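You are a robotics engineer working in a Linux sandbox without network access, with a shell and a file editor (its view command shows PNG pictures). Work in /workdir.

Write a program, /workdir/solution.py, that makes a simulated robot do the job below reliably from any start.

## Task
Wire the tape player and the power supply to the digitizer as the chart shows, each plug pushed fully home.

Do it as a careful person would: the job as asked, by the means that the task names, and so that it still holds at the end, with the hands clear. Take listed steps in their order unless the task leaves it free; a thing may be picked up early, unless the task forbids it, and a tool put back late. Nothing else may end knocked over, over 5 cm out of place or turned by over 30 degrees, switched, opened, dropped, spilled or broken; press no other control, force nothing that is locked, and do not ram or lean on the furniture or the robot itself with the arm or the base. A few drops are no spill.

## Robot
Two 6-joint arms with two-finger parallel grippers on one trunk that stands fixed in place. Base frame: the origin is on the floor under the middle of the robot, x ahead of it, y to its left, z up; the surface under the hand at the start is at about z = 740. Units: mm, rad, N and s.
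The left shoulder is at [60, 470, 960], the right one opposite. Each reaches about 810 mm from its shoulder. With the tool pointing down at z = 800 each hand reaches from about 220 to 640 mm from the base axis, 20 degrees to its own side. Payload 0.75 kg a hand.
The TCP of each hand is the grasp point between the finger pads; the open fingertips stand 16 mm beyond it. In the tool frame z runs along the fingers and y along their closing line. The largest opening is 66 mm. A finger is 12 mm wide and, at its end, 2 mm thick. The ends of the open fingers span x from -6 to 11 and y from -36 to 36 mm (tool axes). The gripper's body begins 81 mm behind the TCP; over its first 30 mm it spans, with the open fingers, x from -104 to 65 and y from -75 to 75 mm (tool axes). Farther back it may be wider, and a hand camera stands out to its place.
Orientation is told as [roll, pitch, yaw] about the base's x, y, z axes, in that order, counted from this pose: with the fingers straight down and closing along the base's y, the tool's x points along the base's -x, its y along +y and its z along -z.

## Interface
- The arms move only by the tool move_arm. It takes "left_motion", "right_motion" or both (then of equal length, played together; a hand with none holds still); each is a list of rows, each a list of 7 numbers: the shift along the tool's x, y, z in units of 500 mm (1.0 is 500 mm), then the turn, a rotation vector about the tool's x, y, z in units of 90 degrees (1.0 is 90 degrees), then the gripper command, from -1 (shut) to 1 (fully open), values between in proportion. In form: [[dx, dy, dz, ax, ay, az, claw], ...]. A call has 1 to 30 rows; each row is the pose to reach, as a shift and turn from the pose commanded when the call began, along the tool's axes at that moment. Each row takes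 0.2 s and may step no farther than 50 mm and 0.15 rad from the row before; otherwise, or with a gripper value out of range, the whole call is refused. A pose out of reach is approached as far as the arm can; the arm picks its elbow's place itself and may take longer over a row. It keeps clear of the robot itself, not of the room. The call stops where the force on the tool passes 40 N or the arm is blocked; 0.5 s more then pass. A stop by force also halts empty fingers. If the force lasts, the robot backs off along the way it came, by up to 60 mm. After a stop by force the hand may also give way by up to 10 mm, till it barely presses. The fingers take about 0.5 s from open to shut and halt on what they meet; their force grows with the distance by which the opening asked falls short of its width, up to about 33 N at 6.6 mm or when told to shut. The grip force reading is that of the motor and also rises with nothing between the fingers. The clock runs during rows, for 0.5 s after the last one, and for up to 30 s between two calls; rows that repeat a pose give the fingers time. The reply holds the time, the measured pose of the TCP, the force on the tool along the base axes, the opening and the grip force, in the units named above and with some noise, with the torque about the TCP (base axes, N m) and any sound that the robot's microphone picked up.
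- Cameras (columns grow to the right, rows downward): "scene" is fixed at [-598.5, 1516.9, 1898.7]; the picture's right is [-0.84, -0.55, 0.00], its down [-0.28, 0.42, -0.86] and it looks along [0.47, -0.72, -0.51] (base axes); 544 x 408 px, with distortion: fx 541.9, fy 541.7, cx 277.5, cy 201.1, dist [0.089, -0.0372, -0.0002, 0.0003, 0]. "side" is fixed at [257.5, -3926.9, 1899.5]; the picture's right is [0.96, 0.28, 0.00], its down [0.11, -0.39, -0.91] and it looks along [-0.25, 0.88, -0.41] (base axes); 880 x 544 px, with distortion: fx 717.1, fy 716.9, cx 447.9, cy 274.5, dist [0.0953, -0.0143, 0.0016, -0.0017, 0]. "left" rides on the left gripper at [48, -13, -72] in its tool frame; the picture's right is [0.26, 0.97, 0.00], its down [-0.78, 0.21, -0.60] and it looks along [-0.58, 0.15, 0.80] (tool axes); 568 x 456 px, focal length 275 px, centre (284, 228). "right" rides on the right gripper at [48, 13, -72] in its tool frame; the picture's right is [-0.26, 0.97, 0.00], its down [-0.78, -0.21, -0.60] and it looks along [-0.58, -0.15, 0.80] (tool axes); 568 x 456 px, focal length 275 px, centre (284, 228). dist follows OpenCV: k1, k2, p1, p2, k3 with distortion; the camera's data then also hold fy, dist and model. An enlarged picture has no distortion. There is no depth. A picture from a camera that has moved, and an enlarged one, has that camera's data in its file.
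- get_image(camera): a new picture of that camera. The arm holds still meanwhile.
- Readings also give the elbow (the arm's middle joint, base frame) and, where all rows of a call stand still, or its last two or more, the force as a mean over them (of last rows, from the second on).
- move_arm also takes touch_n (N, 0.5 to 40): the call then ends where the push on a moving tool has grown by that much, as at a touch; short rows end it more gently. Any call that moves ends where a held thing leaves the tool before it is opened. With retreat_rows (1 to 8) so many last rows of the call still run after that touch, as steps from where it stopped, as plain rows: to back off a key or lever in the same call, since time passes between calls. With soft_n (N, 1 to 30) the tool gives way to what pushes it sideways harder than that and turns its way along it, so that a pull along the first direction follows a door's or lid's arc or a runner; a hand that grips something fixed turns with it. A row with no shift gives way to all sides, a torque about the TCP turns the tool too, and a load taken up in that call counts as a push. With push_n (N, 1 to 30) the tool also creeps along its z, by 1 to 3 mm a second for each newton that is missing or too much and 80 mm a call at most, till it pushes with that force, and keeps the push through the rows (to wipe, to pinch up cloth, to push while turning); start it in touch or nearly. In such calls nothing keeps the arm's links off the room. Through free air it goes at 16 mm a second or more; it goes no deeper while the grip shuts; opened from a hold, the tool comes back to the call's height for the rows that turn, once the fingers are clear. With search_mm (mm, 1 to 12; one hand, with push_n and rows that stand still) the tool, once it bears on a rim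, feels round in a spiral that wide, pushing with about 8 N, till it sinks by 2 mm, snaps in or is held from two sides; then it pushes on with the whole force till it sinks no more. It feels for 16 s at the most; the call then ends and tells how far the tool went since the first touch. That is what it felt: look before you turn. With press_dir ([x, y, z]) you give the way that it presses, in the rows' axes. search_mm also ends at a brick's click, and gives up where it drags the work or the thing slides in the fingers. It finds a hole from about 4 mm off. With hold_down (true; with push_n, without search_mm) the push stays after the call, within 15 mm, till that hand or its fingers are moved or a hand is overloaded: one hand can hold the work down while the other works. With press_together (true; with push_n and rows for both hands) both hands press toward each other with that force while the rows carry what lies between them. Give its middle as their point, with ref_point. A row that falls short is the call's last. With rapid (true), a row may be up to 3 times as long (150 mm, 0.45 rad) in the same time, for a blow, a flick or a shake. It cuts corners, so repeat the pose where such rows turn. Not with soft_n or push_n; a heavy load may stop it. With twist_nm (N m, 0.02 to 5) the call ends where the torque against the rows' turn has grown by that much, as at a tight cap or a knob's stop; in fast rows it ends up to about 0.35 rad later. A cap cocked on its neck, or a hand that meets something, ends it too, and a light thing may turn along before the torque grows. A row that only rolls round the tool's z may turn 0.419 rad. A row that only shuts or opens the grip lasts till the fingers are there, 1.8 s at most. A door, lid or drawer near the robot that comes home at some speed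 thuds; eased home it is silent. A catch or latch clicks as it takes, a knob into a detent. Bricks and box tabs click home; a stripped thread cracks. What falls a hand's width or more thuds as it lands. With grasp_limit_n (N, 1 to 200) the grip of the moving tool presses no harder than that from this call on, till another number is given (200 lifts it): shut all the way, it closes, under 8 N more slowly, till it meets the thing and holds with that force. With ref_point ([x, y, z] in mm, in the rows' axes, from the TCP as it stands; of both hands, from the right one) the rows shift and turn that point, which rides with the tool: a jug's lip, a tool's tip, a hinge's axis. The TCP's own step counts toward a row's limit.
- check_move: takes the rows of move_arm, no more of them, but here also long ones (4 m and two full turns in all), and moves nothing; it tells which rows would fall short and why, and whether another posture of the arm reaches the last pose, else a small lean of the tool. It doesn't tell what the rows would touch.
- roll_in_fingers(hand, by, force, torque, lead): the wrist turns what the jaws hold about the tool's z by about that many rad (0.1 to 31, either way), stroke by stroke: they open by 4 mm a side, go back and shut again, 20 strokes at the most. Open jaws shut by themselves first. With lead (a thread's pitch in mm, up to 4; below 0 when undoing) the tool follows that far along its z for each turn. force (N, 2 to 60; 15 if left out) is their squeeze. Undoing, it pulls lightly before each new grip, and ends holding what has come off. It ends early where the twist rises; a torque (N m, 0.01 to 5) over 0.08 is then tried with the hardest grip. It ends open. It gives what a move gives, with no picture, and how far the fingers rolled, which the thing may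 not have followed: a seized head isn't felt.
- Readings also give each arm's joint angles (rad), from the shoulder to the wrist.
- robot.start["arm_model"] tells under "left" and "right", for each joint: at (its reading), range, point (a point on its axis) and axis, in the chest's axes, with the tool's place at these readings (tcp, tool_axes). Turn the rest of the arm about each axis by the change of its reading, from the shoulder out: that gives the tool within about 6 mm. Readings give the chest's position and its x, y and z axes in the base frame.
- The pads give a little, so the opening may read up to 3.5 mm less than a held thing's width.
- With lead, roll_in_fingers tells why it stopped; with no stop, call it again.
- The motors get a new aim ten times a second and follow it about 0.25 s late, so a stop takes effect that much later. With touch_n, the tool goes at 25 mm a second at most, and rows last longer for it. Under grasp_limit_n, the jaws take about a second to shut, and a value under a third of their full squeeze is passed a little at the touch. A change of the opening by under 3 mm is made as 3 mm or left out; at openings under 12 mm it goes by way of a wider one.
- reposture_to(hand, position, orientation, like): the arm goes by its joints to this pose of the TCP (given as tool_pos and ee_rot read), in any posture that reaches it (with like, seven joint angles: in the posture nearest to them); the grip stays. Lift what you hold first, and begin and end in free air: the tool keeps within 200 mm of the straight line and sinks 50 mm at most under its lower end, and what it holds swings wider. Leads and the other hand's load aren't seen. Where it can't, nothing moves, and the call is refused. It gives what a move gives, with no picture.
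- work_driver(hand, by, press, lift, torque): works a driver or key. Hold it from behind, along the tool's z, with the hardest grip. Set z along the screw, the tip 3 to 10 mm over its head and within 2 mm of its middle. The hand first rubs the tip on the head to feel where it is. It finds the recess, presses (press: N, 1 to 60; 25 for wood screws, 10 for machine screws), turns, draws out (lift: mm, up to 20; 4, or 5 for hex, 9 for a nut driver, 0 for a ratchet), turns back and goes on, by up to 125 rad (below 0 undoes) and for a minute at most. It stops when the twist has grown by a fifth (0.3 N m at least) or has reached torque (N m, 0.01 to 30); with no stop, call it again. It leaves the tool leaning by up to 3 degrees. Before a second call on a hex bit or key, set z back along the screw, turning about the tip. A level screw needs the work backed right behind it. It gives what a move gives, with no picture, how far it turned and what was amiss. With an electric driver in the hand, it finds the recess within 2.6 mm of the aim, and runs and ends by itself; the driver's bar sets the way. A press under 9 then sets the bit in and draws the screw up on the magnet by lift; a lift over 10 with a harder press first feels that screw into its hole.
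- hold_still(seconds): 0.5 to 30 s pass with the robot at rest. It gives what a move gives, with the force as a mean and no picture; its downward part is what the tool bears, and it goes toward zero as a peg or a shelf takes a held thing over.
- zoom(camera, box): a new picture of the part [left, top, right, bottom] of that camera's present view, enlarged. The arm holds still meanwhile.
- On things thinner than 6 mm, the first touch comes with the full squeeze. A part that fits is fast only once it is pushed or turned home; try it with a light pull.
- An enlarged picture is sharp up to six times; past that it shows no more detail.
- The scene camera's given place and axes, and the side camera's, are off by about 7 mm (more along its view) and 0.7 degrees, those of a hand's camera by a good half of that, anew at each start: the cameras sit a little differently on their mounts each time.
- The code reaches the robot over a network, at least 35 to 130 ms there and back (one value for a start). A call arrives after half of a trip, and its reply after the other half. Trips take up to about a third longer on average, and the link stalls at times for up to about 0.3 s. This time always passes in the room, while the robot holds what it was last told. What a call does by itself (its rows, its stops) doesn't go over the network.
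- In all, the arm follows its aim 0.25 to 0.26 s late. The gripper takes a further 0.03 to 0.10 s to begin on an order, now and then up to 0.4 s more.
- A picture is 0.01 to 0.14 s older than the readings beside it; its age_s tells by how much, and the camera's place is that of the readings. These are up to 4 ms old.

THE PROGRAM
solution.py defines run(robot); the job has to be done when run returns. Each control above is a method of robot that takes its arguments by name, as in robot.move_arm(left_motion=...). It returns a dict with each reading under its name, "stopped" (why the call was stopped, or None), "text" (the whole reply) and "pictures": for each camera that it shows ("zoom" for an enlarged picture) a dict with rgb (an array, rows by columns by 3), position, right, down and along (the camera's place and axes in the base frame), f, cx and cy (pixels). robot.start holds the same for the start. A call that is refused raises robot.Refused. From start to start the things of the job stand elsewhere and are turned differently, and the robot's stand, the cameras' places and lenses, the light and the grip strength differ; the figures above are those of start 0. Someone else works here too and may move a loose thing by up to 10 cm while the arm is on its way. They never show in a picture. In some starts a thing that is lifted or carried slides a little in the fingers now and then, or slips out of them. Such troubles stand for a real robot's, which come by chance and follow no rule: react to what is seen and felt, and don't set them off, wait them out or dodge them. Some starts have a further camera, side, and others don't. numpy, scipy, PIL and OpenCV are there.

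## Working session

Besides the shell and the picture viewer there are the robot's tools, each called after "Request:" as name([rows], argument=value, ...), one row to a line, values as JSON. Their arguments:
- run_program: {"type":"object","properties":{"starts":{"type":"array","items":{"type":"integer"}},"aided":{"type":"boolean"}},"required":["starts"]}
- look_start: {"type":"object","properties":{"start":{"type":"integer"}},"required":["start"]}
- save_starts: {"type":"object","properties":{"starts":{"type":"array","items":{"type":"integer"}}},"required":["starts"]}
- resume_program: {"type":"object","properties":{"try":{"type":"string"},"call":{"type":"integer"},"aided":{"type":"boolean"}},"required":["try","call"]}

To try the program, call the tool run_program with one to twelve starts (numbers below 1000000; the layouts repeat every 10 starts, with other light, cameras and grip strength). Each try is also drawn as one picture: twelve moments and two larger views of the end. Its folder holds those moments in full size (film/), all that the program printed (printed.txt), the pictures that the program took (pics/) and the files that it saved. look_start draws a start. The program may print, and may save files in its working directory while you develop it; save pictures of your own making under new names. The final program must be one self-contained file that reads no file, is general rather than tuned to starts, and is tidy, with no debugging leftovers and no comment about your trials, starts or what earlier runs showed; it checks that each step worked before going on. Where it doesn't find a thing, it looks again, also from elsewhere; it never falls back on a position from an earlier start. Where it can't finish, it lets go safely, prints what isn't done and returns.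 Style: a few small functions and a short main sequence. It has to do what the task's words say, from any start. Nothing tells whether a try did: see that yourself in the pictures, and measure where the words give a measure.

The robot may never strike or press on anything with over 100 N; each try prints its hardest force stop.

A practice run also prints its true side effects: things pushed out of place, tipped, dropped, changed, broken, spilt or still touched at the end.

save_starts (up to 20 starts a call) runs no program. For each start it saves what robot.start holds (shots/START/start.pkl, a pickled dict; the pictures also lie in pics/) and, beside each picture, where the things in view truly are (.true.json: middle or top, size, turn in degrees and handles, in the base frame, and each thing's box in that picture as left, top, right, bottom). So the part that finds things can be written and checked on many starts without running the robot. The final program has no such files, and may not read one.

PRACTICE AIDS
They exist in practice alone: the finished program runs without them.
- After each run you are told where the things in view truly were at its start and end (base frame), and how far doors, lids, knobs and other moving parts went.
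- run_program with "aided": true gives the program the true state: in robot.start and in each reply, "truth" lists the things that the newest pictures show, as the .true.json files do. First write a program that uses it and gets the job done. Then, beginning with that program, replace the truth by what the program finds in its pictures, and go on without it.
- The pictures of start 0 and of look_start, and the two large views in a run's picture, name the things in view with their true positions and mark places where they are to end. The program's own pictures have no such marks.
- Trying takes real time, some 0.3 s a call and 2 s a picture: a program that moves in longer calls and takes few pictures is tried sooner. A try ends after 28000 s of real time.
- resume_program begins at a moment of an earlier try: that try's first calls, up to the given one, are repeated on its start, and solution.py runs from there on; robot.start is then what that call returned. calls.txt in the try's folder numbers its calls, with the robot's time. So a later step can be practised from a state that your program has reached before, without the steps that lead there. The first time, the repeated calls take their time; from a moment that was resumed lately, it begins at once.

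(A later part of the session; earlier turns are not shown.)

```bash
cd /workdir && wc -l src/*.py && cat src/a_base.py src/f_cell.py
```

```text
  307 src/a_base.py
  143 src/b_vision.py
  195 src/c_boxes.py
  196 src/d_plugs.py
  208 src/f_cell.py
   90 src/g_survey.py
  217 src/h_plan.py
  356 src/i_act.py
  110 src/z_main.py
 1822 total
"""Wire the tape player and the power supply to the digitizer as the chart shows.

The arms first calibrate their joints and cameras on the boxes. Each plug is then found,
gripped, measured in the fingers, lined up with its jack by eye, pushed home and checked.
Lengths are in mm, angles in rad, and poses are 4 x 4 matrices in the base frame.
"""
import collections
import contextlib
import itertools

import cv2
import numpy as np
from scipy.spatial.distance import cdist
from scipy.spatial.transform import Rotation

DEG = np.pi / 180
UP = np.array([0., 0., 1.])


class Trouble(Exception):
    """A step did not work and has to be done over."""


class OutOfReach(Trouble):
    """No arm gets there."""


class Lost(Trouble):
    """A box is not where it was."""

    def __init__(self, box):
        super().__init__(f"the {box.name} is not where it was")
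        self.box = box


# ---------------------------------------------------------------- poses

def pose(position=(0, 0, 0), turn=(0, 0, 0)):
    """The pose with this position and rotation vector."""
    T = np.eye(4)
    T[:3, :3], T[:3, 3] = cv2.Rodrigues(np.array(turn, float))[0], position
    return T


def pose_of_axes(position, axes):
    return pose(position, Rotation.from_matrix(np.transpose(axes)).as_rotvec())


def inv(T):
    return np.linalg.inv(T)


def carry(T, points):
    return points @ T[:3, :3].T + T[:3, 3]


def twist(T):
    """Position and rotation vector of a pose, as six numbers."""
    return np.r_[T[:3, 3], Rotation.from_matrix(T[:3, :3]).as_rotvec()]


def moved(T, step):
    """The pose after a shift and turn along its own axes."""
    return T @ pose(step[:3], step[3:])


def adjoint(T):
    """Maps small steps along the axes of T to the frame that T is given in."""
    R = T[:3, :3]
    return np.block([[R, np.cross(T[:3, 3], R.T).T], [0 * R, R]])


def level(position, yaw):
    """An upright frame whose x axis has this heading."""
    return pose(position, UP * yaw)


def heading(v):
    return np.arctan2(v[1], v[0])


def wrap(angle):
    return (angle + np.pi) % (2 * np.pi) - np.pi


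def unit(v):
    return v / np.maximum(np.linalg.norm(v, axis=-1, keepdims=True), 1e-9)


def hand(position, yaw, pitch=0., roll=0.):
    """A tool pose: fingers down, leaning by pitch toward the heading yaw."""
    return level(position, yaw) @ pose(turn=(roll, 0, 0)) @ pose(turn=(0, np.pi - pitch, 0))


def raised(T, dz):
    return pose(UP * dz) @ T


def spread(mm, degrees):
    """Standard deviations for the six numbers of a twist."""
    return np.r_[np.ones(3) * mm, np.ones(3) * degrees * DEG]


# ---------------------------------------------------------------- arms

JOINTS = [0, 1, 3, 4, 5, 6]
OPENING, HAND_LENGTH, ARM_LENGTH = 66., 199.7, 604.
PICTURE, FOCAL_LENGTH = np.array([568, 456]), 275.
ARM_PLAY = np.r_[np.array([1, 1, 1, 1.5, 1.5, 2.5]) * DEG, spread((2.5, 2.5, 6), .4)]
STILL = np.array([.5, .5, .7, 1.2, 1.2, 2.5]) / 1000
STIFFNESS = np.array([150, 265, 310, 53, 190, 50]) * 1000


class Arm:
    """One arm with its calibration: the tilt of its stand, joint offsets and the camera's mount."""

    def __init__(self, robot, side):
        start, model = robot.start, robot.start["arm_model"][side]
        chest = np.array(start["chest position"])
        self.robot, self.side, self.reply = robot, side, start
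        self.home = np.array(model["at"])[JOINTS]
        self.limits = np.array(model["range"])[JOINTS]
        self.points = np.array(model["point"])[JOINTS] + chest
        self.axes = unit(np.array(model["axis"])[JOINTS])
        self.home_tool = pose_of_axes(model["tcp"] + chest, model["tool_axes"])
        self.shoulder = self.points[1]
        self.stand, self.offset, self.sag = np.eye(4), np.zeros(6), np.zeros(6)
        self.aim = self.joint_readings()
        self.given_mount = inv(self.tool_reading()) @ camera_reading(start["pictures"][side])
        self.mount = self.given_mount
        self.opening, self.heard, self.astray = OPENING, "", False

    def chain(self, q):
        """Tool pose, a point on each joint's axis, and the Jacobian in the tool's axes."""
        T, points, axes = self.stand, [], []
        for point, axis, angle in zip(self.points, self.axes, q - self.home):
            points.append(carry(T, point))
            axes.append(T[:3, :3] @ axis)
            joint = pose(turn=axis * angle)
            joint[:3, 3] = point - joint[:3, :3] @ point
            T = T @ joint
        T = T @ self.home_tool
        points, axes, R = np.array(points), np.array(axes), T[:3, :3]
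        return T, points, np.hstack([np.cross(axes, T[:3, 3] - points) @ R, axes @ R]).T

    def tool_at(self, q):
        return self.chain(q)[0]

    def solve(self, target, q=None):
        """Joint angles for a tool pose, with the elbow up; None if it is out of reach."""
        if q is None:
            azimuth = heading(target[:3, 3] - HAND_LENGTH * target[:3, 2] - self.shoulder)
            here = heading(self.home_tool[:3, 3] - self.shoulder)
            roll = wrap(heading(np.cross(target[:3, 1], UP)) - azimuth)
            q = np.array([self.home[0] + self.axes[0, 2] * wrap(azimuth - here), .4, 1.5, 0, 1.1,
                          roll * np.sign(self.axes[5, 2])])
        if np.linalg.norm(target[:3, 3] - HAND_LENGTH * target[:3, 2] - carry(self.stand, self.shoulder)) > ARM_LENGTH:
            return None
        scale = np.array([1, 1, 1, 200, 200, 200])
        for _ in range(40):
            T, _, J = self.chain(q)
            error, J = twist(inv(T) @ target) * scale, J * scale[:, None]
            if np.abs(error).max() < .01:
                return q
            step = np.linalg.solve(J.T @ J + 4 * np.eye(6), J.T @ error)
            q = q + step * min(1, .4 / np.abs(step).max())
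        return None

    def read(self, name):
        return np.array(self.reply[f"{self.side}_{name}"])

    def tool_reading(self):
        turn = Rotation.from_euler("xyz", self.read("ee_rot")).as_rotvec()
        return self.stand @ pose(self.read("tool_pos"), turn) @ pose(turn=(0, np.pi, 0))

    def joint_readings(self):
        """The joint readings, freed of their rounding by the finer reading of the tool."""
        rounded = self.read("joint angles")[JOINTS]
        T, _, J = self.chain(rounded)
        J = J / spread(.1, .05)[:, None]
        error = twist(inv(T) @ self.tool_reading()) / spread(.1, .05)
        return rounded + np.linalg.solve(J.T @ J + np.eye(6) / .0005 ** 2, J.T @ error)

    def joints(self):
        return self.joint_readings() + self.offset

    def tool(self):
        return self.tool_at(self.joints())

    def call(self, control, aim, **arguments):
        """Use a control that sends the joints to this aim, and keep its reply and what was heard."""
        try:
            self.reply = control(**arguments)
        except self.robot.Refused as refusal:
            raise Trouble(refusal) from None
        self.heard += self.reply.get("heard", "")
        self.aim, self.astray = aim, self.astray or "out of reach" in self.reply["text"]
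        if self.reply["stopped"]:
            self.aim = self.joint_readings()
            raise Trouble(self.reply["stopped"])

    def rows_between(self, a, b, stride):
        """The step between two near postures, as a share of what one row may take."""
        step = twist(inv(self.tool_at(a)) @ self.tool_at(b)).reshape(2, 3)
        return max(np.linalg.norm(step, axis=1) / (stride, .135))

    def send(self, path):
        """Command these joint angles, a row each, or more where the step is too long for one."""
        units = np.r_[[500] * 3, [np.pi / 2] * 3]
        path = [q for a, b in zip([self.aim + self.offset, *path], path)
                for q in np.linspace(a, b, int(self.rows_between(a, b, 43)) + 2)[1:]]
        for i in range(0, len(path), 30):
            start, aims = inv(self.tool_at(self.aim)), np.array(path[i:i + 30]) - self.offset
            rows = [[*twist(start @ self.tool_at(q)) / units, 2 * self.opening / OPENING - 1] for q in aims]
            self.call(self.robot.move_arm, aims[-1], **{f"{self.side}_motion": np.array(rows).tolist()})

    def follow(self, postures, stride=40.):
        """Command a smooth way through these joint angles, at most stride mm a row."""
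        corners = np.array([self.aim + self.offset, *postures])
        fine = np.vstack([corners[:1]] + [np.linspace(a, b, 9)[1:] for a, b in zip(corners, corners[1:])])
        length = np.cumsum([0] + [self.rows_between(a, b, stride) + 1e-6 for a, b in zip(fine, fine[1:])])
        times = np.linspace(0, 1, int(1.5 * length[-1]) + 2)[1:]
        way = np.r_[3 * times ** 2 - 2 * times ** 3, 1, 1] * length[-1]
        self.send(np.transpose([np.interp(way, length, angles) for angles in fine.T]))

    def friction(self, q):
        """Middle and half width of the band by which the command can lead the joints at rest."""
        joints = self.chain(q)[1]
        reach = np.linalg.norm((joints[4] - joints[1])[:2])
        return (self.sag + np.array([0, 8 - .069 * reach, -6, 0, 0, 0]) / 1000,
                np.array([2.3, 7 + .028 * reach, 4.5, 2, 2.7, 2.2]) / 1000)

    def move(self, postures, stride):
        """Go through these joint angles, leading by what friction takes."""
        before, path = self.joints(), []
        for a, b in zip([before, *postures], postures):
            way = np.where(np.abs(b - a) > STILL, np.sign(b - a), 0)
            middle, band = self.friction(b)
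            path += [a + middle + way * band, b + middle + way * band]
        self.follow(path, stride)
        self.sag = np.clip(self.sag + .4 * np.abs(way) * np.clip(b - self.joints(), -.008, .008), -.015, .015)

    def posture(self, target, near):
        q = self.solve(target, near)
        if q is None:
            raise OutOfReach(f"the {self.side} arm can't reach")
        return q

    def glide(self, target, stride=15.):
        """Move the tool to a pose along a straight line."""
        start, postures = self.tool(), [self.joints()]
        step = twist(inv(start) @ target)
        for part in np.linspace(0, 1, int(np.linalg.norm(step[:3]) / 25) + 2)[1:]:
            postures.append(self.posture(moved(start, step * part), postures[-1]))
        self.move(postures[1:], stride)

    def lead(self, shift, force, point):
        """The command for a small shift of the tool against friction, and against a force at a point of it."""
        q = self.joints()
        T, _, J = self.chain(q)
        shift, force, (middle, band) = shift @ T[:3, :3], force @ T[:3, :3], self.friction(q)
        rates = np.linalg.solve(J, np.r_[unit(shift), 0, 0, 0])
        return (q + middle + np.clip(rates / .0005, -1, 1) * band + np.linalg.norm(shift) * rates
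                + np.r_[force, np.cross(point, force)] @ J / STIFFNESS)

    def settle(self, target, points, tolerance, tries=6):
        """Bring the tool to a pose, till these points of it are within the tolerance; gives what is left."""
        def miss():
            return np.linalg.norm((carry(self.tool(), points) - carry(target, points)) / tolerance, axis=-1).max()
        for _ in range(tries):
            if miss() < 1 or self.astray:
                break
            self.glide(target, stride=10)
        return miss()

    def grip(self, opening):
        """Set the fingers with the arm at rest; gives the width that they stop at."""
        self.opening = opening
        self.send([self.aim + self.offset] * 5)
        return float(self.read("grip_width"))

    def reposture(self, q):
        """Let the robot find its own way to these joint angles."""
        T = inv(self.stand) @ self.tool_at(q - self.offset)
        turn = Rotation.from_matrix((T @ pose(turn=(0, np.pi, 0)))[:3, :3]).as_euler("xyz")
        self.call(self.robot.reposture_to, q - self.offset, hand=self.side, position=T[:3, 3].tolist(),
                  orientation=turn.tolist(), like=np.insert(q - self.offset, 2, 0).tolist())
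        self.astray = False

    def look(self, box=None):
        """A picture from the hand's camera, enlarged if a box is given."""
        if box is None:
            picture = self.robot.get_image(camera=self.side)["pictures"][self.side]
        else:
            picture = self.robot.zoom(camera=self.side, box=[int(v) for v in box])["pictures"]["zoom"]
        return View(self, picture)

    def look_at(self, point, zoom):
        """A picture enlarged so many times round a point."""
        x, y, z = carry(inv(self.tool() @ self.mount), point)
        half = PICTURE / zoom / 2
        middle = np.clip(PICTURE / 2 + FOCAL_LENGTH * np.array([x, y]) / max(z, 1), half, PICTURE - half)
        return self.look((*(middle - half), *(middle + half)))


def camera_reading(picture):
    return pose_of_axes(picture["position"], [picture[k] for k in ("right", "down", "along")])


# ---------------------------------------------------------------- the work place

# Points of the gripper in the tool frame: its rail, the two housings and the wrist; then a finger.
GRIPPER = np.vstack([block((-18, 20), (-75, 75), (-93, -70), 20), block((-104, -55), (-24, 24), (-133, -102), 20),
                     block((38, 65), (-26, 26), (-90, -66), 20), block((-33, 33), (-33, 33), (-200, -93), 40)])
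FINGER_RIBS = np.array([[(-2, 2, 16), (8.3, 2, 16), (3, 2, 16)], [(-18, 9, -30), (15, 9, -30), (0, 25, -30)],
                        [(-23, 16, -45), (21, 16, -45), (0, 32, -45)], [(-23, 26, -70), (21, 26, -70), (0, 32, -70)]])
FINGER_POINTS = np.vstack([np.linspace(a, b, n).reshape(-1, 3) for a, b, n in zip(FINGER_RIBS, FINGER_RIBS[1:], (12, 4, 4))])
LOWER_VIEW = unit(np.array([0., -.4, 1.]))
LOWER_HALVES = [(0, 0, 310, 248), (258, 0, 568, 248)]
TUCKED = (-.35, 1.9, 0, 1.3)
TRAVEL_HEIGHT, LINK_RADIUS = 140., 45.


def limbs(arm, q, opening):
    """Points on an arm's fingers, on its gripper and along the middle of its links."""
    T, joints, _ = arm.chain(q)
    fingers = np.vstack([(FINGER_POINTS + (0, opening / 2, 0)) * (1, side, 1) for side in (-1, 1)])
    links = np.vstack([np.linspace(joints[1], joints[2], 6)[2:], np.linspace(joints[2], joints[4], 7)[1:]])
    return carry(T, fingers), carry(T, GRIPPER), links


def apart(these, those):
    """The least gap between the limbs of two arms."""
    radii = (0, 0, LINK_RADIUS)
    return min(cdist(a, b).min() - r - s for a, r in zip(these, radii) for b, s in zip(those, radii))


def rest_posture(arm):
    return arm.solve(hand((270, 470 * np.sign(arm.shoulder[1]), 1080), 0))


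class Cell:
    """The robot and what it knows of the things before it."""

    def __init__(self, robot):
        self.robot, self.table = robot, TABLE
        self.arms = [Arm(robot, "left"), Arm(robot, "right")]
        self.boxes = self.player, self.digitizer, self.supply = make_boxes()
        self.plugs, self.cables, self.tried_grips, self.tried_pulls, self.doubts = [], {}, [], [], []
        self.rng = np.random.default_rng(0)
        self.places = block((200, 900), (-660, 660), (TABLE, TABLE), 20)
        self.interest, self.clutter = np.zeros(len(self.places)), np.zeros(len(self.places))

    def loose(self, colour):
        return [plug for plug in self.plugs if plug.colour == colour]

    def open_boxes(self, colour):
        return [box for box in self.boxes if colour in box.jacks and colour not in box.filled]

    def next_box(self, colour):
        """Where a lead goes next: to the digitizer first, for the finished leads will hang over those ends."""
        return min(self.open_boxes(colour), key=lambda box: box is not self.digitizer)

    def open_jacks(self):
        return [(box, colour) for box in self.boxes for colour in box.jacks if colour not in box.filled]

    def filled_jacks(self):
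        return [(box, colour) for box in self.boxes for colour in box.jacks if colour in box.filled]

    def gaps(self, points):
        """How far these points are from the boxes, the chart behind them and the robot's plank."""
        gaps = [np.hypot(*np.maximum(points[:, [0, 2]] - (PLANK_FRONT, PLANK_TOP), 0).T)]
        gaps += [box.distance(points) for box in self.boxes if box.frame is not None]
        if self.digitizer.frame is not None:
            x, y, z = carry(inv(self.digitizer.frame), points).T
            gaps.append(np.max([165 + .25 * z - x, z - 300, y - 220], axis=0))
        return np.min(gaps, axis=0)

    def room(self, arm, q, opening=OPENING):
        """The least gap between the arm and anything that it must not touch."""
        fingers, body, links = limbs(arm, q, opening)
        return min(self.gaps(np.vstack([fingers, body])).min(), self.gaps(links).min() - LINK_RADIUS,
                   body[:, 2].min() - self.table - 4, links[:, 2].min() - self.table - LINK_RADIUS)

    def strain(self, arm, q, opening=OPENING, gap=2.):
        """How awkward a posture is: 0 when it is easy, infinite when it is out of the question."""
        if q is None:
            return np.inf
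        inside = min(np.minimum(a - arm.limits[:, 0], arm.limits[:, 1] - a).min() for a in (q, q - arm.offset))
        margins = np.array([q[2] - .5, q[4] - .35, inside - .02, self.room(arm, q, opening) - gap])
        return np.inf if margins.min() < 0 else 2 * (np.maximum(1 - margins / (.6, .5, .15, 12), 0) ** 2).sum()

    def above(self, arm, q, height):
        """The posture with the tool raised to this height over the table, drawn in if need be."""
        T = arm.tool_at(q)
        rise, inward = max(0, self.table + height - T[2, 3]), unit((arm.shoulder - T[:3, 3]) * (1, 1, 0))
        for share in (0, .2, .4, .8):
            up = arm.solve(pose(rise * (UP + share * inward)) @ T, q)
            if up is not None and up[2] > min(q[2], .7) - .05:
                return up
        return q

    def travel(self, arm, q):
        """Go to these joint angles over the things on the table, drawing the arm in if need be."""
        a, b = (self.above(arm, end, TRAVEL_HEIGHT) for end in (arm.joints(), q))
        rooms = [self.room(arm, between) for between in np.linspace(a, b, 10)]
        way = [a, b, q]
        if min(rooms) < min(15, rooms[0] - 2, rooms[-1] - 2):
            way[1:1] = [np.r_[end[0], TUCKED, end[5]] if arm.opening else self.above(arm, end, 210) for end in (a, b)]
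        arm.follow(way, stride=40 if arm.opening else 30)
        if arm.astray or np.abs(arm.joints() - q).max() > .06:
            note("RESYNC", (arm.joints() - q) * 1000)
            arm.reposture(q)
        if np.abs(arm.joints() - q).max() > .12:
            raise Trouble(f"the {arm.side} arm did not get through")

    def park(self, arm):
        rest, arm.opening = rest_posture(arm), OPENING
        if np.abs(arm.joints() - rest).max() > .1:
            self.travel(arm, rest)
            arm.reposture(rest)

    def other(self, arm):
        return self.arms[arm is self.arms[0]]

    def use(self, arm):
        self.park(self.other(arm))
        return arm

    def face(self, point, distance, yaw, pitch, arms=None):
        """Bring a hand's camera to look at a point, as nearly in this way as is easy; gives the arm."""
        options = []
        for arm, turn, lean in itertools.product(arms or self.arms, (0, -25, 25, -55, 55, -90, 90), (0, 15, 30)):
            T = aimed(arm, point, distance, yaw + turn * DEG, pitch + lean * DEG)
            q = arm.solve(raised(T, max(0, self.table + 115 - T[2, 3])))
            cost = self.strain(arm, q, gap=15) + abs(turn) / 30 + lean / 15
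            if cost < np.inf:
                options.append((cost + np.linalg.norm(arm.tool()[:3, 3] - point) / 600, arm, q))
        if not options:
            raise OutOfReach("no arm can look there")
        _, arm, q = min(options, key=lambda option: option[0])
        arm.opening = OPENING
        self.travel(self.use(arm), q)
        return arm


def aimed(arm, point, distance, yaw, pitch, roll=0.):
    """The tool pose from which the camera has a point in the part of its view below the fingers."""
    T = hand((0, 0, 0), yaw, pitch, roll)
    return pose(point - carry(T @ arm.mount, distance * LOWER_VIEW)) @ T


# ---------------------------------------------------------------- finding the boxes

def spot_boxes(cell):
    """First, rough frames of the tape player and the digitizer."""
    wanted = [cell.player, cell.digitizer]
    for side, pitch, yaw in itertools.product((1, -1), (28, 12), (-20, -50, 10, 40)):
        arm = cell.use(cell.arms[side < 0])
        cell.travel(arm, arm.solve(hand((290, 70 * side, 1030), yaw * DEG, pitch * DEG)))
        for part in LOWER_HALVES + [(142, 60, 426, 288)]:
            for box, fit in spot_by_jacks(arm.look(part), wanted, cell.table).items():
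                box.frame = upright(fit.pose(), cell.table)
        if all(box.frame is not None for box in wanted):
            return
    raise Trouble("the tape player and the digitizer were not both found")


def calibration_poses(cell, arm, count):
    """Poses that look at the jacks in such different postures that they tell most about the arm."""
    rng, options = cell.rng, []
    for box in [cell.player, cell.digitizer] * 150:
        middle = box.jack("white")[:3, 3]
        yaw = heading(box.frame[:3, 0]) + rng.uniform(-70, 70) * DEG
        T = aimed(arm, middle, rng.uniform(200, 330), yaw, rng.uniform(0, 55) * DEG, rng.uniform(-35, 35) * DEG)
        faces = -unit(carry(inv(box.jack("white")), (T @ arm.mount)[:3, 3]))[0] > .55
        q = arm.solve(T) if faces and T[2, 3] > cell.table + 140 else None
        if cell.strain(arm, q, gap=35) < 2.5:
            to_jack = inv(box.jack("white")) @ T
            J = np.hstack([adjoint(to_jack) @ arm.chain(q)[2], adjoint(to_jack @ arm.mount), np.eye(6)[:, [0, 1, 5]]])
            options.append((q, J / spread(.6, .2)[:, None]))
    info, chosen = np.diag(np.r_[ARM_PLAY, 20, 20, .1] ** -2), []
    while options and len(chosen) < count:
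        q, J = options.pop(np.argmax([np.linalg.slogdet(info + J.T @ J)[1] for _, J in options]))
        info += J.T @ J
        chosen.append(q)
    return sorted(chosen, key=lambda q: q[5])


def calibrate_arms(cell):
    """Learn each arm's joint offsets and camera mount from its views of the two larger boxes."""
    wanted, views = [cell.player, cell.digitizer], []
    for arm in cell.arms:
        cell.use(arm)
        for q in calibration_poses(cell, arm, 8):
            cell.travel(arm, q)
            views += [arm.look(), arm.look((142, 0, 426, 228))]
    sightings = [item for view in views for item in spot_by_jacks(view, wanted, cell.table).items()]
    cell.table, misses = calibrate(cell.arms, sightings, cell.table)
    fits = [(box, Fit(view, box.outline, box.frame, spread(3, 1), 4)) for view in views for box in wanted]
    sightings = [(box, fit) for box, fit in fits if fit.count > 50 and fit.quality > .6]
    cell.table, misses = calibrate(cell.arms, sightings, cell.table)
    note("calibration", len(sightings), np.median(misses), misses.max(), cell.table)


def locate(cell, box):
    """Find a box at or near its last frame, from one side after another."""
    last = box.frame
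    for aside, turn in ((0, 0), (-90, 20), (90, -20), (-180, -15), (180, 15)):
        box.frame = last @ pose((0, aside, 0))
        point, yaw = carry(box.frame, np.array([0, 0, JACK_HEIGHT])), heading(last[:3, 0]) + turn * DEG
        if box.find_in(cell.face(point, 280, yaw, 25 * DEG).look_at(point, 1.3)):
            return
    box.frame = last
    raise Trouble(f"the {box.name} was not found")
```

```bash
cd /workdir && cat src/h_plan.py src/z_main.py
```

```text
# ---------------------------------------------------------------- choosing the grips

PITCHES = np.array([24, 33, 42, 16, 50]) * DEG
PICK_ROLLS = np.array([0, 10, -10, 20, -20]) * DEG
PICK_SKEWS = np.array([0, 20, -20, 35, -35]) * DEG
PINCH_SKEWS = np.array([0, 25, -25, 45, -45]) * DEG
JACK_ROLLS = np.array([0] + [sign * roll for roll in (10, 20, 30, 38, 44, 49, 54) for sign in (1, -1)]) * DEG
PICK_OPENING, RELEASE_OPENING = 24., 20.
GRIPPED, FINGERTIP, HOVER = np.array([-17., 0, 0]), np.array([0, 0, 16.]), 8.
PULL, HAND_OVER = 10., 12.
SHORTEST_CABLE, LONGEST_TRAIL = 300., 220.

Way = collections.namedtuple("Way", "cost q opening held roll")


def rolled(frame, roll):
    return frame @ pose(turn=(roll, 0, 0))


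def hold(pitch, roll=0., spare=1.):
    """A plug's frame in the tool's, when gripped with the fingertips that much over the table."""
    z = 16 * np.cos(pitch) + 8.3 * np.sin(pitch) + (8.5 * np.sin(abs(roll)) + spare - PLUG_RADIUS) / np.cos(roll)
    return inv(hand(GRIPPED + (3.2 / np.cos(pitch) - z * np.tan(pitch), 0, z), 0, pitch))


def cheapest(options):
    """The option whose first item is least, or None if that is infinite."""
    best = min(options, key=lambda option: option[0], default=(np.inf,))
    return best if best[0] < np.inf else None


def swing(arm, a, b):
    """The cost of the hand's turn about the vertical between two postures; a long turn would loop a lead."""
    turn = 0 if a is None or b is None else abs((b - a)[[0, 5]] @ arm.axes[[0, 5], 2])
    return turn if turn < 210 * DEG else np.inf


def best_way(cell, arm, options, goal=None):
    """The best of these options, each a cost of its own, the plug's frame, its roll, its hold and the opening."""
    ways = []
    for cost, frame, roll, held, opening in options:
        if all(way.cost > cost for way in ways):
            q = arm.solve(rolled(frame, roll) @ inv(held))
            ways.append(Way(cost + cell.strain(arm, q, opening) + swing(arm, q, goal), q, opening, held, roll))
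    return cheapest(ways)


def way_to_grip(cell, arm, place, pitch, spare, rolls, skews, goal=None):
    """The best way to grip what lies along the x axis of a frame, at its origin. A skew grip turns it."""
    return best_way(cell, arm, [(6 * (abs(roll) + abs(skew)), place @ pose(turn=UP * skew) @ pose(-GRIPPED), roll,
                                 hold(pitch, roll, spare), PICK_OPENING + 22 * abs(np.tan(skew)))
                                for skew in skews for roll in rolls], goal)


def way_to_pick(cell, arm, plug, pitch, goal, skews=PICK_SKEWS):
    """The best way to grip a lying plug and go on to a goal posture; the fingertips stay over the cables beside it."""
    spare, rolls = (4., [0]) if plug.crowded else (1., PICK_ROLLS)
    return way_to_grip(cell, arm, plug.frame @ pose(GRIPPED), pitch, spare, rolls, skews, goal)


def way_to_insert(cell, arm, box, colour, held):
    """The best way to bring a held plug home in a jack."""
    return best_way(cell, arm, [(2 * abs(roll), box.jack(colour), roll, held, RELEASE_OPENING) for roll in JACK_ROLLS])


def ways_to_insert(cell, box, colour):
    ways = {(arm, pitch): way_to_insert(cell, arm, box, colour, hold(pitch)) for arm in cell.arms for pitch in PITCHES}
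    return {grip: way for grip, way in ways.items() if way}


def way_to_steady(cell, arm, q, box, colour):
    """The other arm's postures over a box and just short of pressing on it, while this one is in posture q."""
    helper, busy, options = cell.other(arm), limbs(arm, q, RELEASE_OPENING), []
    for x, y in itertools.product((25, 55), np.linspace(-1, 1, 5) * (box.width / 2 - 18)):
        spot = carry(box.frame, np.array([x, y, box.height + HOVER]))
        for turn, pitch, spin in np.array(list(itertools.product((0, -30, 30), (20, 35, 50, 65), (0, -60, 60)))) * DEG:
            down = helper.solve(hand(spot, heading(spot - helper.shoulder) + turn, pitch) @ pose(-FINGERTIP, UP * spin))
            options.append((cell.strain(helper, down, 0, 0) + abs(y - box.jacks[colour]) / 40 + abs(turn) + abs(spin) / 2, down))
    for cost, down in sorted(options, key=lambda option: option[0]):
        if cost > 9:
            return None
        over = cell.above(helper, down, box.height + 80)
        way = np.vstack([np.linspace(down, over, 3), np.linspace(over, rest_posture(helper), 8)])
        if (all(apart(busy, limbs(helper, between, 0)) > 40 for between in way)
                and all(cell.room(helper, between, 0) > 20 for between in way[2:])):
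            return over, down


def grips_in_jack(cell, box, colour):
    """For each arm that can do so, the best way to grip a plug that is in a jack."""
    filled, box.filled = box.filled, box.filled - {colour}
    ways = sorted(ways_to_insert(cell, box, colour).items(), key=lambda item: -item[1].cost - item[0][1])
    box.filled = filled
    return {arm: way for (arm, _), way in ways}


def colours_due(cell):
    """The ways into the jacks whose turn it is, by colour; a plug that would be in another's way waits."""
    jacks = [(box, colour) for box, colour in cell.open_jacks() if box is cell.digitizer] or cell.open_jacks()
    ways = {colour: ways_to_insert(cell, box, colour) for box, colour in jacks}

    def hinders(box, colour):
        others = [ways[other] for other in box.jacks if other != colour and ways.get(other)]
        box.filled.add(colour)
        rooms = [max(cell.room(arm, way.q, way.opening) for (arm, _), way in other.items()) for other in others]
        box.filled.remove(colour)
        return min(rooms, default=np.inf) < 2
    return {colour: ways[colour] for box, colour in jacks if not hinders(box, colour)} or ways


def span(cell, colour):
    """From the jack that a lead goes to next to its other one."""
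    box = cell.next_box(colour)
    other = next(other for other in cell.boxes if colour in other.jacks and other is not box)
    return (other.jack(colour) - box.jack(colour))[:3, 3]


def is_far_end(cell, plug):
    """Whether the lead would cross itself with this plug in the jack that it goes to next."""
    return any((plug.middle() - end.middle()) @ span(cell, plug.colour) > 0 for end in cell.loose(plug.colour))


def jobs(cell, plug, ways, skews=PICK_SKEWS):
    """Each way to grip a plug: cost, arm, pitch, and the posture at the jack if it can go there by one of these ways."""
    for arm, pitch in itertools.product(cell.arms, PITCHES):
        options, way = [(HAND_OVER, None)], ways.get((arm, pitch))
        options += [(way.cost - cheapest(ways.values()).cost, way.q)] if way else []
        for cost, goal in options:
            pick = way_to_pick(cell, arm, plug, pitch, goal, skews)
            if not pick:
                break
            yield cost + .6 * pick.cost + 3 * abs(pitch - PITCHES[0]) + 2 * plug.crowded, arm, pitch, goal


def effort(cell, colour, place, yaw, ways):
    """What it would cost to take a plug that lay like this to its jack."""
    plug = Plug(colour, level(place, yaw) @ pose(-MIDDLE))
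    return min((cost for cost, *_ in jobs(cell, plug, ways, [0])), default=np.inf)


def awkwardness(cell, colour, points):
    """How badly these places suit a loose plug: it should lie free, well on the table and near its jack."""
    front = carry(cell.next_box(colour).jack(colour), np.array([-150, 0, 0]))
    out = np.min([box.distance(points) for box in cell.boxes], axis=0)
    return (3 * nearness(points, cell.places, 30) @ cell.clutter - 3 * nearness(points, front, 250)[:, 0]
            + 5 * (1 - ramp(cell.gaps(points + 40 * UP), 30, 100)) + 20 * ramp(out, 170, 220))


def on_leash(cell, colour, points, start, spare):
    """Which points a part of a lead, with that much cable beyond it, can go to with no pull on a seated plug."""
    free = np.ones(len(points), bool)
    for box in (box for box in cell.boxes if colour in box.filled):
        spans = np.linalg.norm(np.vstack([points, start]) - carry(box.jack(colour), np.array([-60, 0, -30])), axis=1)
        free = spans[:-1] < max(spans[-1] - 10, SHORTEST_CABLE - 60 - spare)
    return free


def open_points(cell):
    points = cell.places * (1, 1, 0) + (cell.table + PLUG_RADIUS) * UP
    return points[(cell.gaps(points + 40 * UP) > 50) & (np.min([box.distance(points) for box in cell.boxes], axis=0) < 230)]


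def ways_to_lay(cell, arm, colour, held, takers):
    """Place, heading and posture of ways to lay the held plug down for one of these arms, the best first."""
    now, points = arm.tool() @ held, open_points(cell)
    points = points[on_leash(cell, colour, points, now[:3, 3], 0)]
    reaches = cdist(points, [taker.shoulder for taker in takers or cell.arms]).min(axis=1)
    costs = awkwardness(cell, colour, points) + np.linalg.norm(points - now[:3, 3], axis=1) / 400
    costs += 8 * ramp(reaches, 580, 740)
    for place, turn in itertools.product(points[np.argsort(costs)[:240:3]], (0, 45, -45, 90, -90, 135, -135)):
        yaw = heading(now[:3, 0]) + turn * DEG
        q = arm.solve(level(place + 2 * UP, yaw) @ pose(-MIDDLE) @ inv(held))
        if cell.strain(arm, q, PICK_OPENING) < 2 and swing(arm, q, arm.joints()) < np.pi:
            yield place, yaw, q


def way_to_lay(cell, arm, colour, held):
    """The place and posture to lay the held plug down so that it is easy to take to its jack."""
    ways, options = ways_to_insert(cell, cell.next_box(colour), colour), []
    for place, yaw, q in itertools.islice(ways_to_lay(cell, arm, colour, held, {taker for taker, _ in ways}), 120):
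        options.append((min(effort(cell, colour, place, yaw, ways), 99) + len(options) / 30, place, q))
        if cheapest(options)[0] < 4 + len(options) / 10:
            break
    if not options:
        raise Trouble(f"there is no place for the {colour} plug")
    return cheapest(options)[1:]


def shifts_to_pull(cell, end, start):
    """Cost and shift of the best pulls from a point of a lead that draw its end into the open."""
    trail, goals = np.linalg.norm(start - end.middle()), open_points(cell)
    spans = np.linalg.norm(goals - end.middle(), axis=1)
    goals = goals[on_leash(cell, end.colour, goals, start, trail) & (spans > trail + 50) & (spans < trail + 170)]
    ways = unit(goals - end.middle())
    costs = awkwardness(cell, end.colour, goals - trail * ways) + np.linalg.norm(goals - start, axis=1) / 100
    costs += 3 * np.maximum(ways @ end.frame[:3, 0] + .3, 0)
    return [(costs[k], goals[k] - start) for k in np.argsort(costs)[:30:3]]


def ways_to_pull(cell, end, frames):
    """Cost, arm, grip, shift and frame of pulls on those of these parts of a lead that lie nearest to its end."""
    for frame in sorted(frames, key=lambda frame: np.linalg.norm(frame[:3, 3] - end.middle())):
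        start = frame[:3, 3]
        if np.linalg.norm(start - end.middle()) > LONGEST_TRAIL:
            return
        extra = np.linalg.norm(start - end.middle()) / 40 + 4 * nearness(start, cell.tried_pulls, 15).sum()
        for arm in cell.arms:
            grips = [way_to_grip(cell, arm, frame @ pose(turn=UP * turn), pitch, -.5, [0], PINCH_SKEWS)
                     for turn in (0, np.pi) for pitch in np.array([10, 25, 40]) * DEG]
            grip = cheapest(filter(None, grips))
            for cost, shift in shifts_to_pull(cell, end, start) if grip else ():
                way = [arm.solve(pose(shift * part + 15 * UP) @ arm.tool_at(grip.q), grip.q) for part in (.3, .6, 1)]
                if all(cell.strain(arm, q, PICK_OPENING) < 6 for q in way):
                    yield cost + extra + grip.cost / 2, arm, grip, shift, frame
                    break


# ---------------------------------------------------------------- the job

MOST_STEPS, MOST_TROUBLES = 70, 18


def seek_end(cell, colour):
    """Look everywhere for a missing plug; if it stays hidden, draw it out by its cable."""
    for box in cell.open_boxes(colour):
        if gap_at(cell, box, colour) is not None:
            box.filled.add(colour)
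            return cell.doubts.append((box, colour))
    wonder_about_all(cell)
    survey(cell)
    known = [plug.middle() for plug in cell.loose(colour)]
    known += [box.jack(colour)[:3, 3] for box in cell.boxes if colour in box.filled]
    points = np.array([frame[:3, 3] for frame in cell.cables[colour]]).reshape(-1, 3)
    if len(known) < 2 and len(points):
        start = known[0] if known else points.mean(axis=0)
        spans = np.linalg.norm(points - start, axis=1)
        likely = (nearness(points, points, 30).sum(axis=1) > 2.2) & (spans < SHORTEST_CABLE + 120)
        last = points[np.argmax(spans * likely - 150 * nearness(points, cell.tried_pulls, 60).sum(axis=1))]
        pull_clear(cell, Plug(colour, level(last, heading(last - start)) @ pose((64, 0, 0))))


def steps_for(cell, colour, ways):
    """Cost, function and arguments of what can be done for a lead. It had better wait if it would bury a plug."""
    front = carry(cell.next_box(colour).jack(colour), np.array([-90, 0, 0]))
    others = [plug.middle() for plug in cell.plugs if plug.colour != colour]
    buried = nearness(others, np.linspace(front, front + span(cell, colour), 8), 80).max(axis=1).sum()
    missing = len(cell.loose(colour)) < len(cell.open_boxes(colour))
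    delay = np.linalg.norm(span(cell, colour)) / 35 + buried * (2 if cell.next_box(colour) is cell.digitizer else 12)
    for plug in cell.loose(colour):
        own, rank = list(jobs(cell, plug, ways)), delay + 6 * missing + 14 * is_far_end(cell, plug)
        grips, pulls = (nearness(plug.middle(), tried, 15).sum() for tried in (cell.tried_grips, cell.tried_pulls))
        for cost, *job in own:
            yield rank + cost + 5 * grips + 12 * plug.covered, wire, (plug, *job)
        yield rank + PULL + 4 * pulls + 8 * bool(own) * (not plug.covered), pull_clear, (plug,)
    if missing:
        yield delay + 22, seek_end, (colour,)


def next_step(cell):
    """Do the easiest thing that gets a loose plug nearer to home."""
    survey(cell)
    cost, step, arguments = cheapest(step for due in colours_due(cell).items() for step in steps_for(cell, *due))
    note("STEP", step.__name__, cost)
    step(cell, *arguments)


def recover(cell, trouble):
    """Open the hands, and find a box that has gone astray."""
    for arm in cell.arms:
        if arm.opening < OPENING:
            with contextlib.suppress(Trouble):
                let_go(arm)
    if isinstance(trouble, Lost):
        with contextlib.suppress(Trouble):
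            locate(cell, trouble.box)


def advance(cell):
    """Take the next step. After the last one, and after a plug was heard to pop out, all seats are in doubt."""
    if cell.doubts:
        return check_seat(cell, *cell.doubts[0])
    try:
        next_step(cell)
    finally:
        if not cell.open_jacks() or any("pop" in arm.heard for arm in cell.arms):
            cell.doubts += [jack for jack in cell.filled_jacks() if jack not in cell.doubts]
        for arm in cell.arms:
            arm.heard = ""


def wire_all(cell):
    """Work till every plug is seen to be home."""
    troubles = 0
    for _ in range(MOST_STEPS):
        if not cell.open_jacks() and not cell.doubts:
            return
        try:
            advance(cell)
        except Trouble as trouble:
            note("TROUBLE", trouble)
            troubles += 1
            recover(cell, trouble)
            if troubles >= MOST_TROUBLES:
                break
    raise Trouble("too many steps went wrong")


def run(robot):
    cell = Cell(robot)
    try:
        for arm in cell.arms:
            cell.park(arm)
        spot_boxes(cell)
        calibrate_arms(cell)
        cell.supply.frame = cell.digitizer.frame @ pose((0, -240, 0))
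        locate(cell, cell.supply)
        wonder_about_all(cell)
        wire_all(cell)
        print("All plugs are home.")
    except Trouble as trouble:
        undone = ", ".join(f"{colour} on the {box.name}" for box, colour in cell.open_jacks() + cell.doubts)
        print(f"Not done: {trouble}. Empty or not seen to be home: {undone}.")
    for arm in cell.arms:
        with contextlib.suppress(Trouble):
            cell.park(arm)
```

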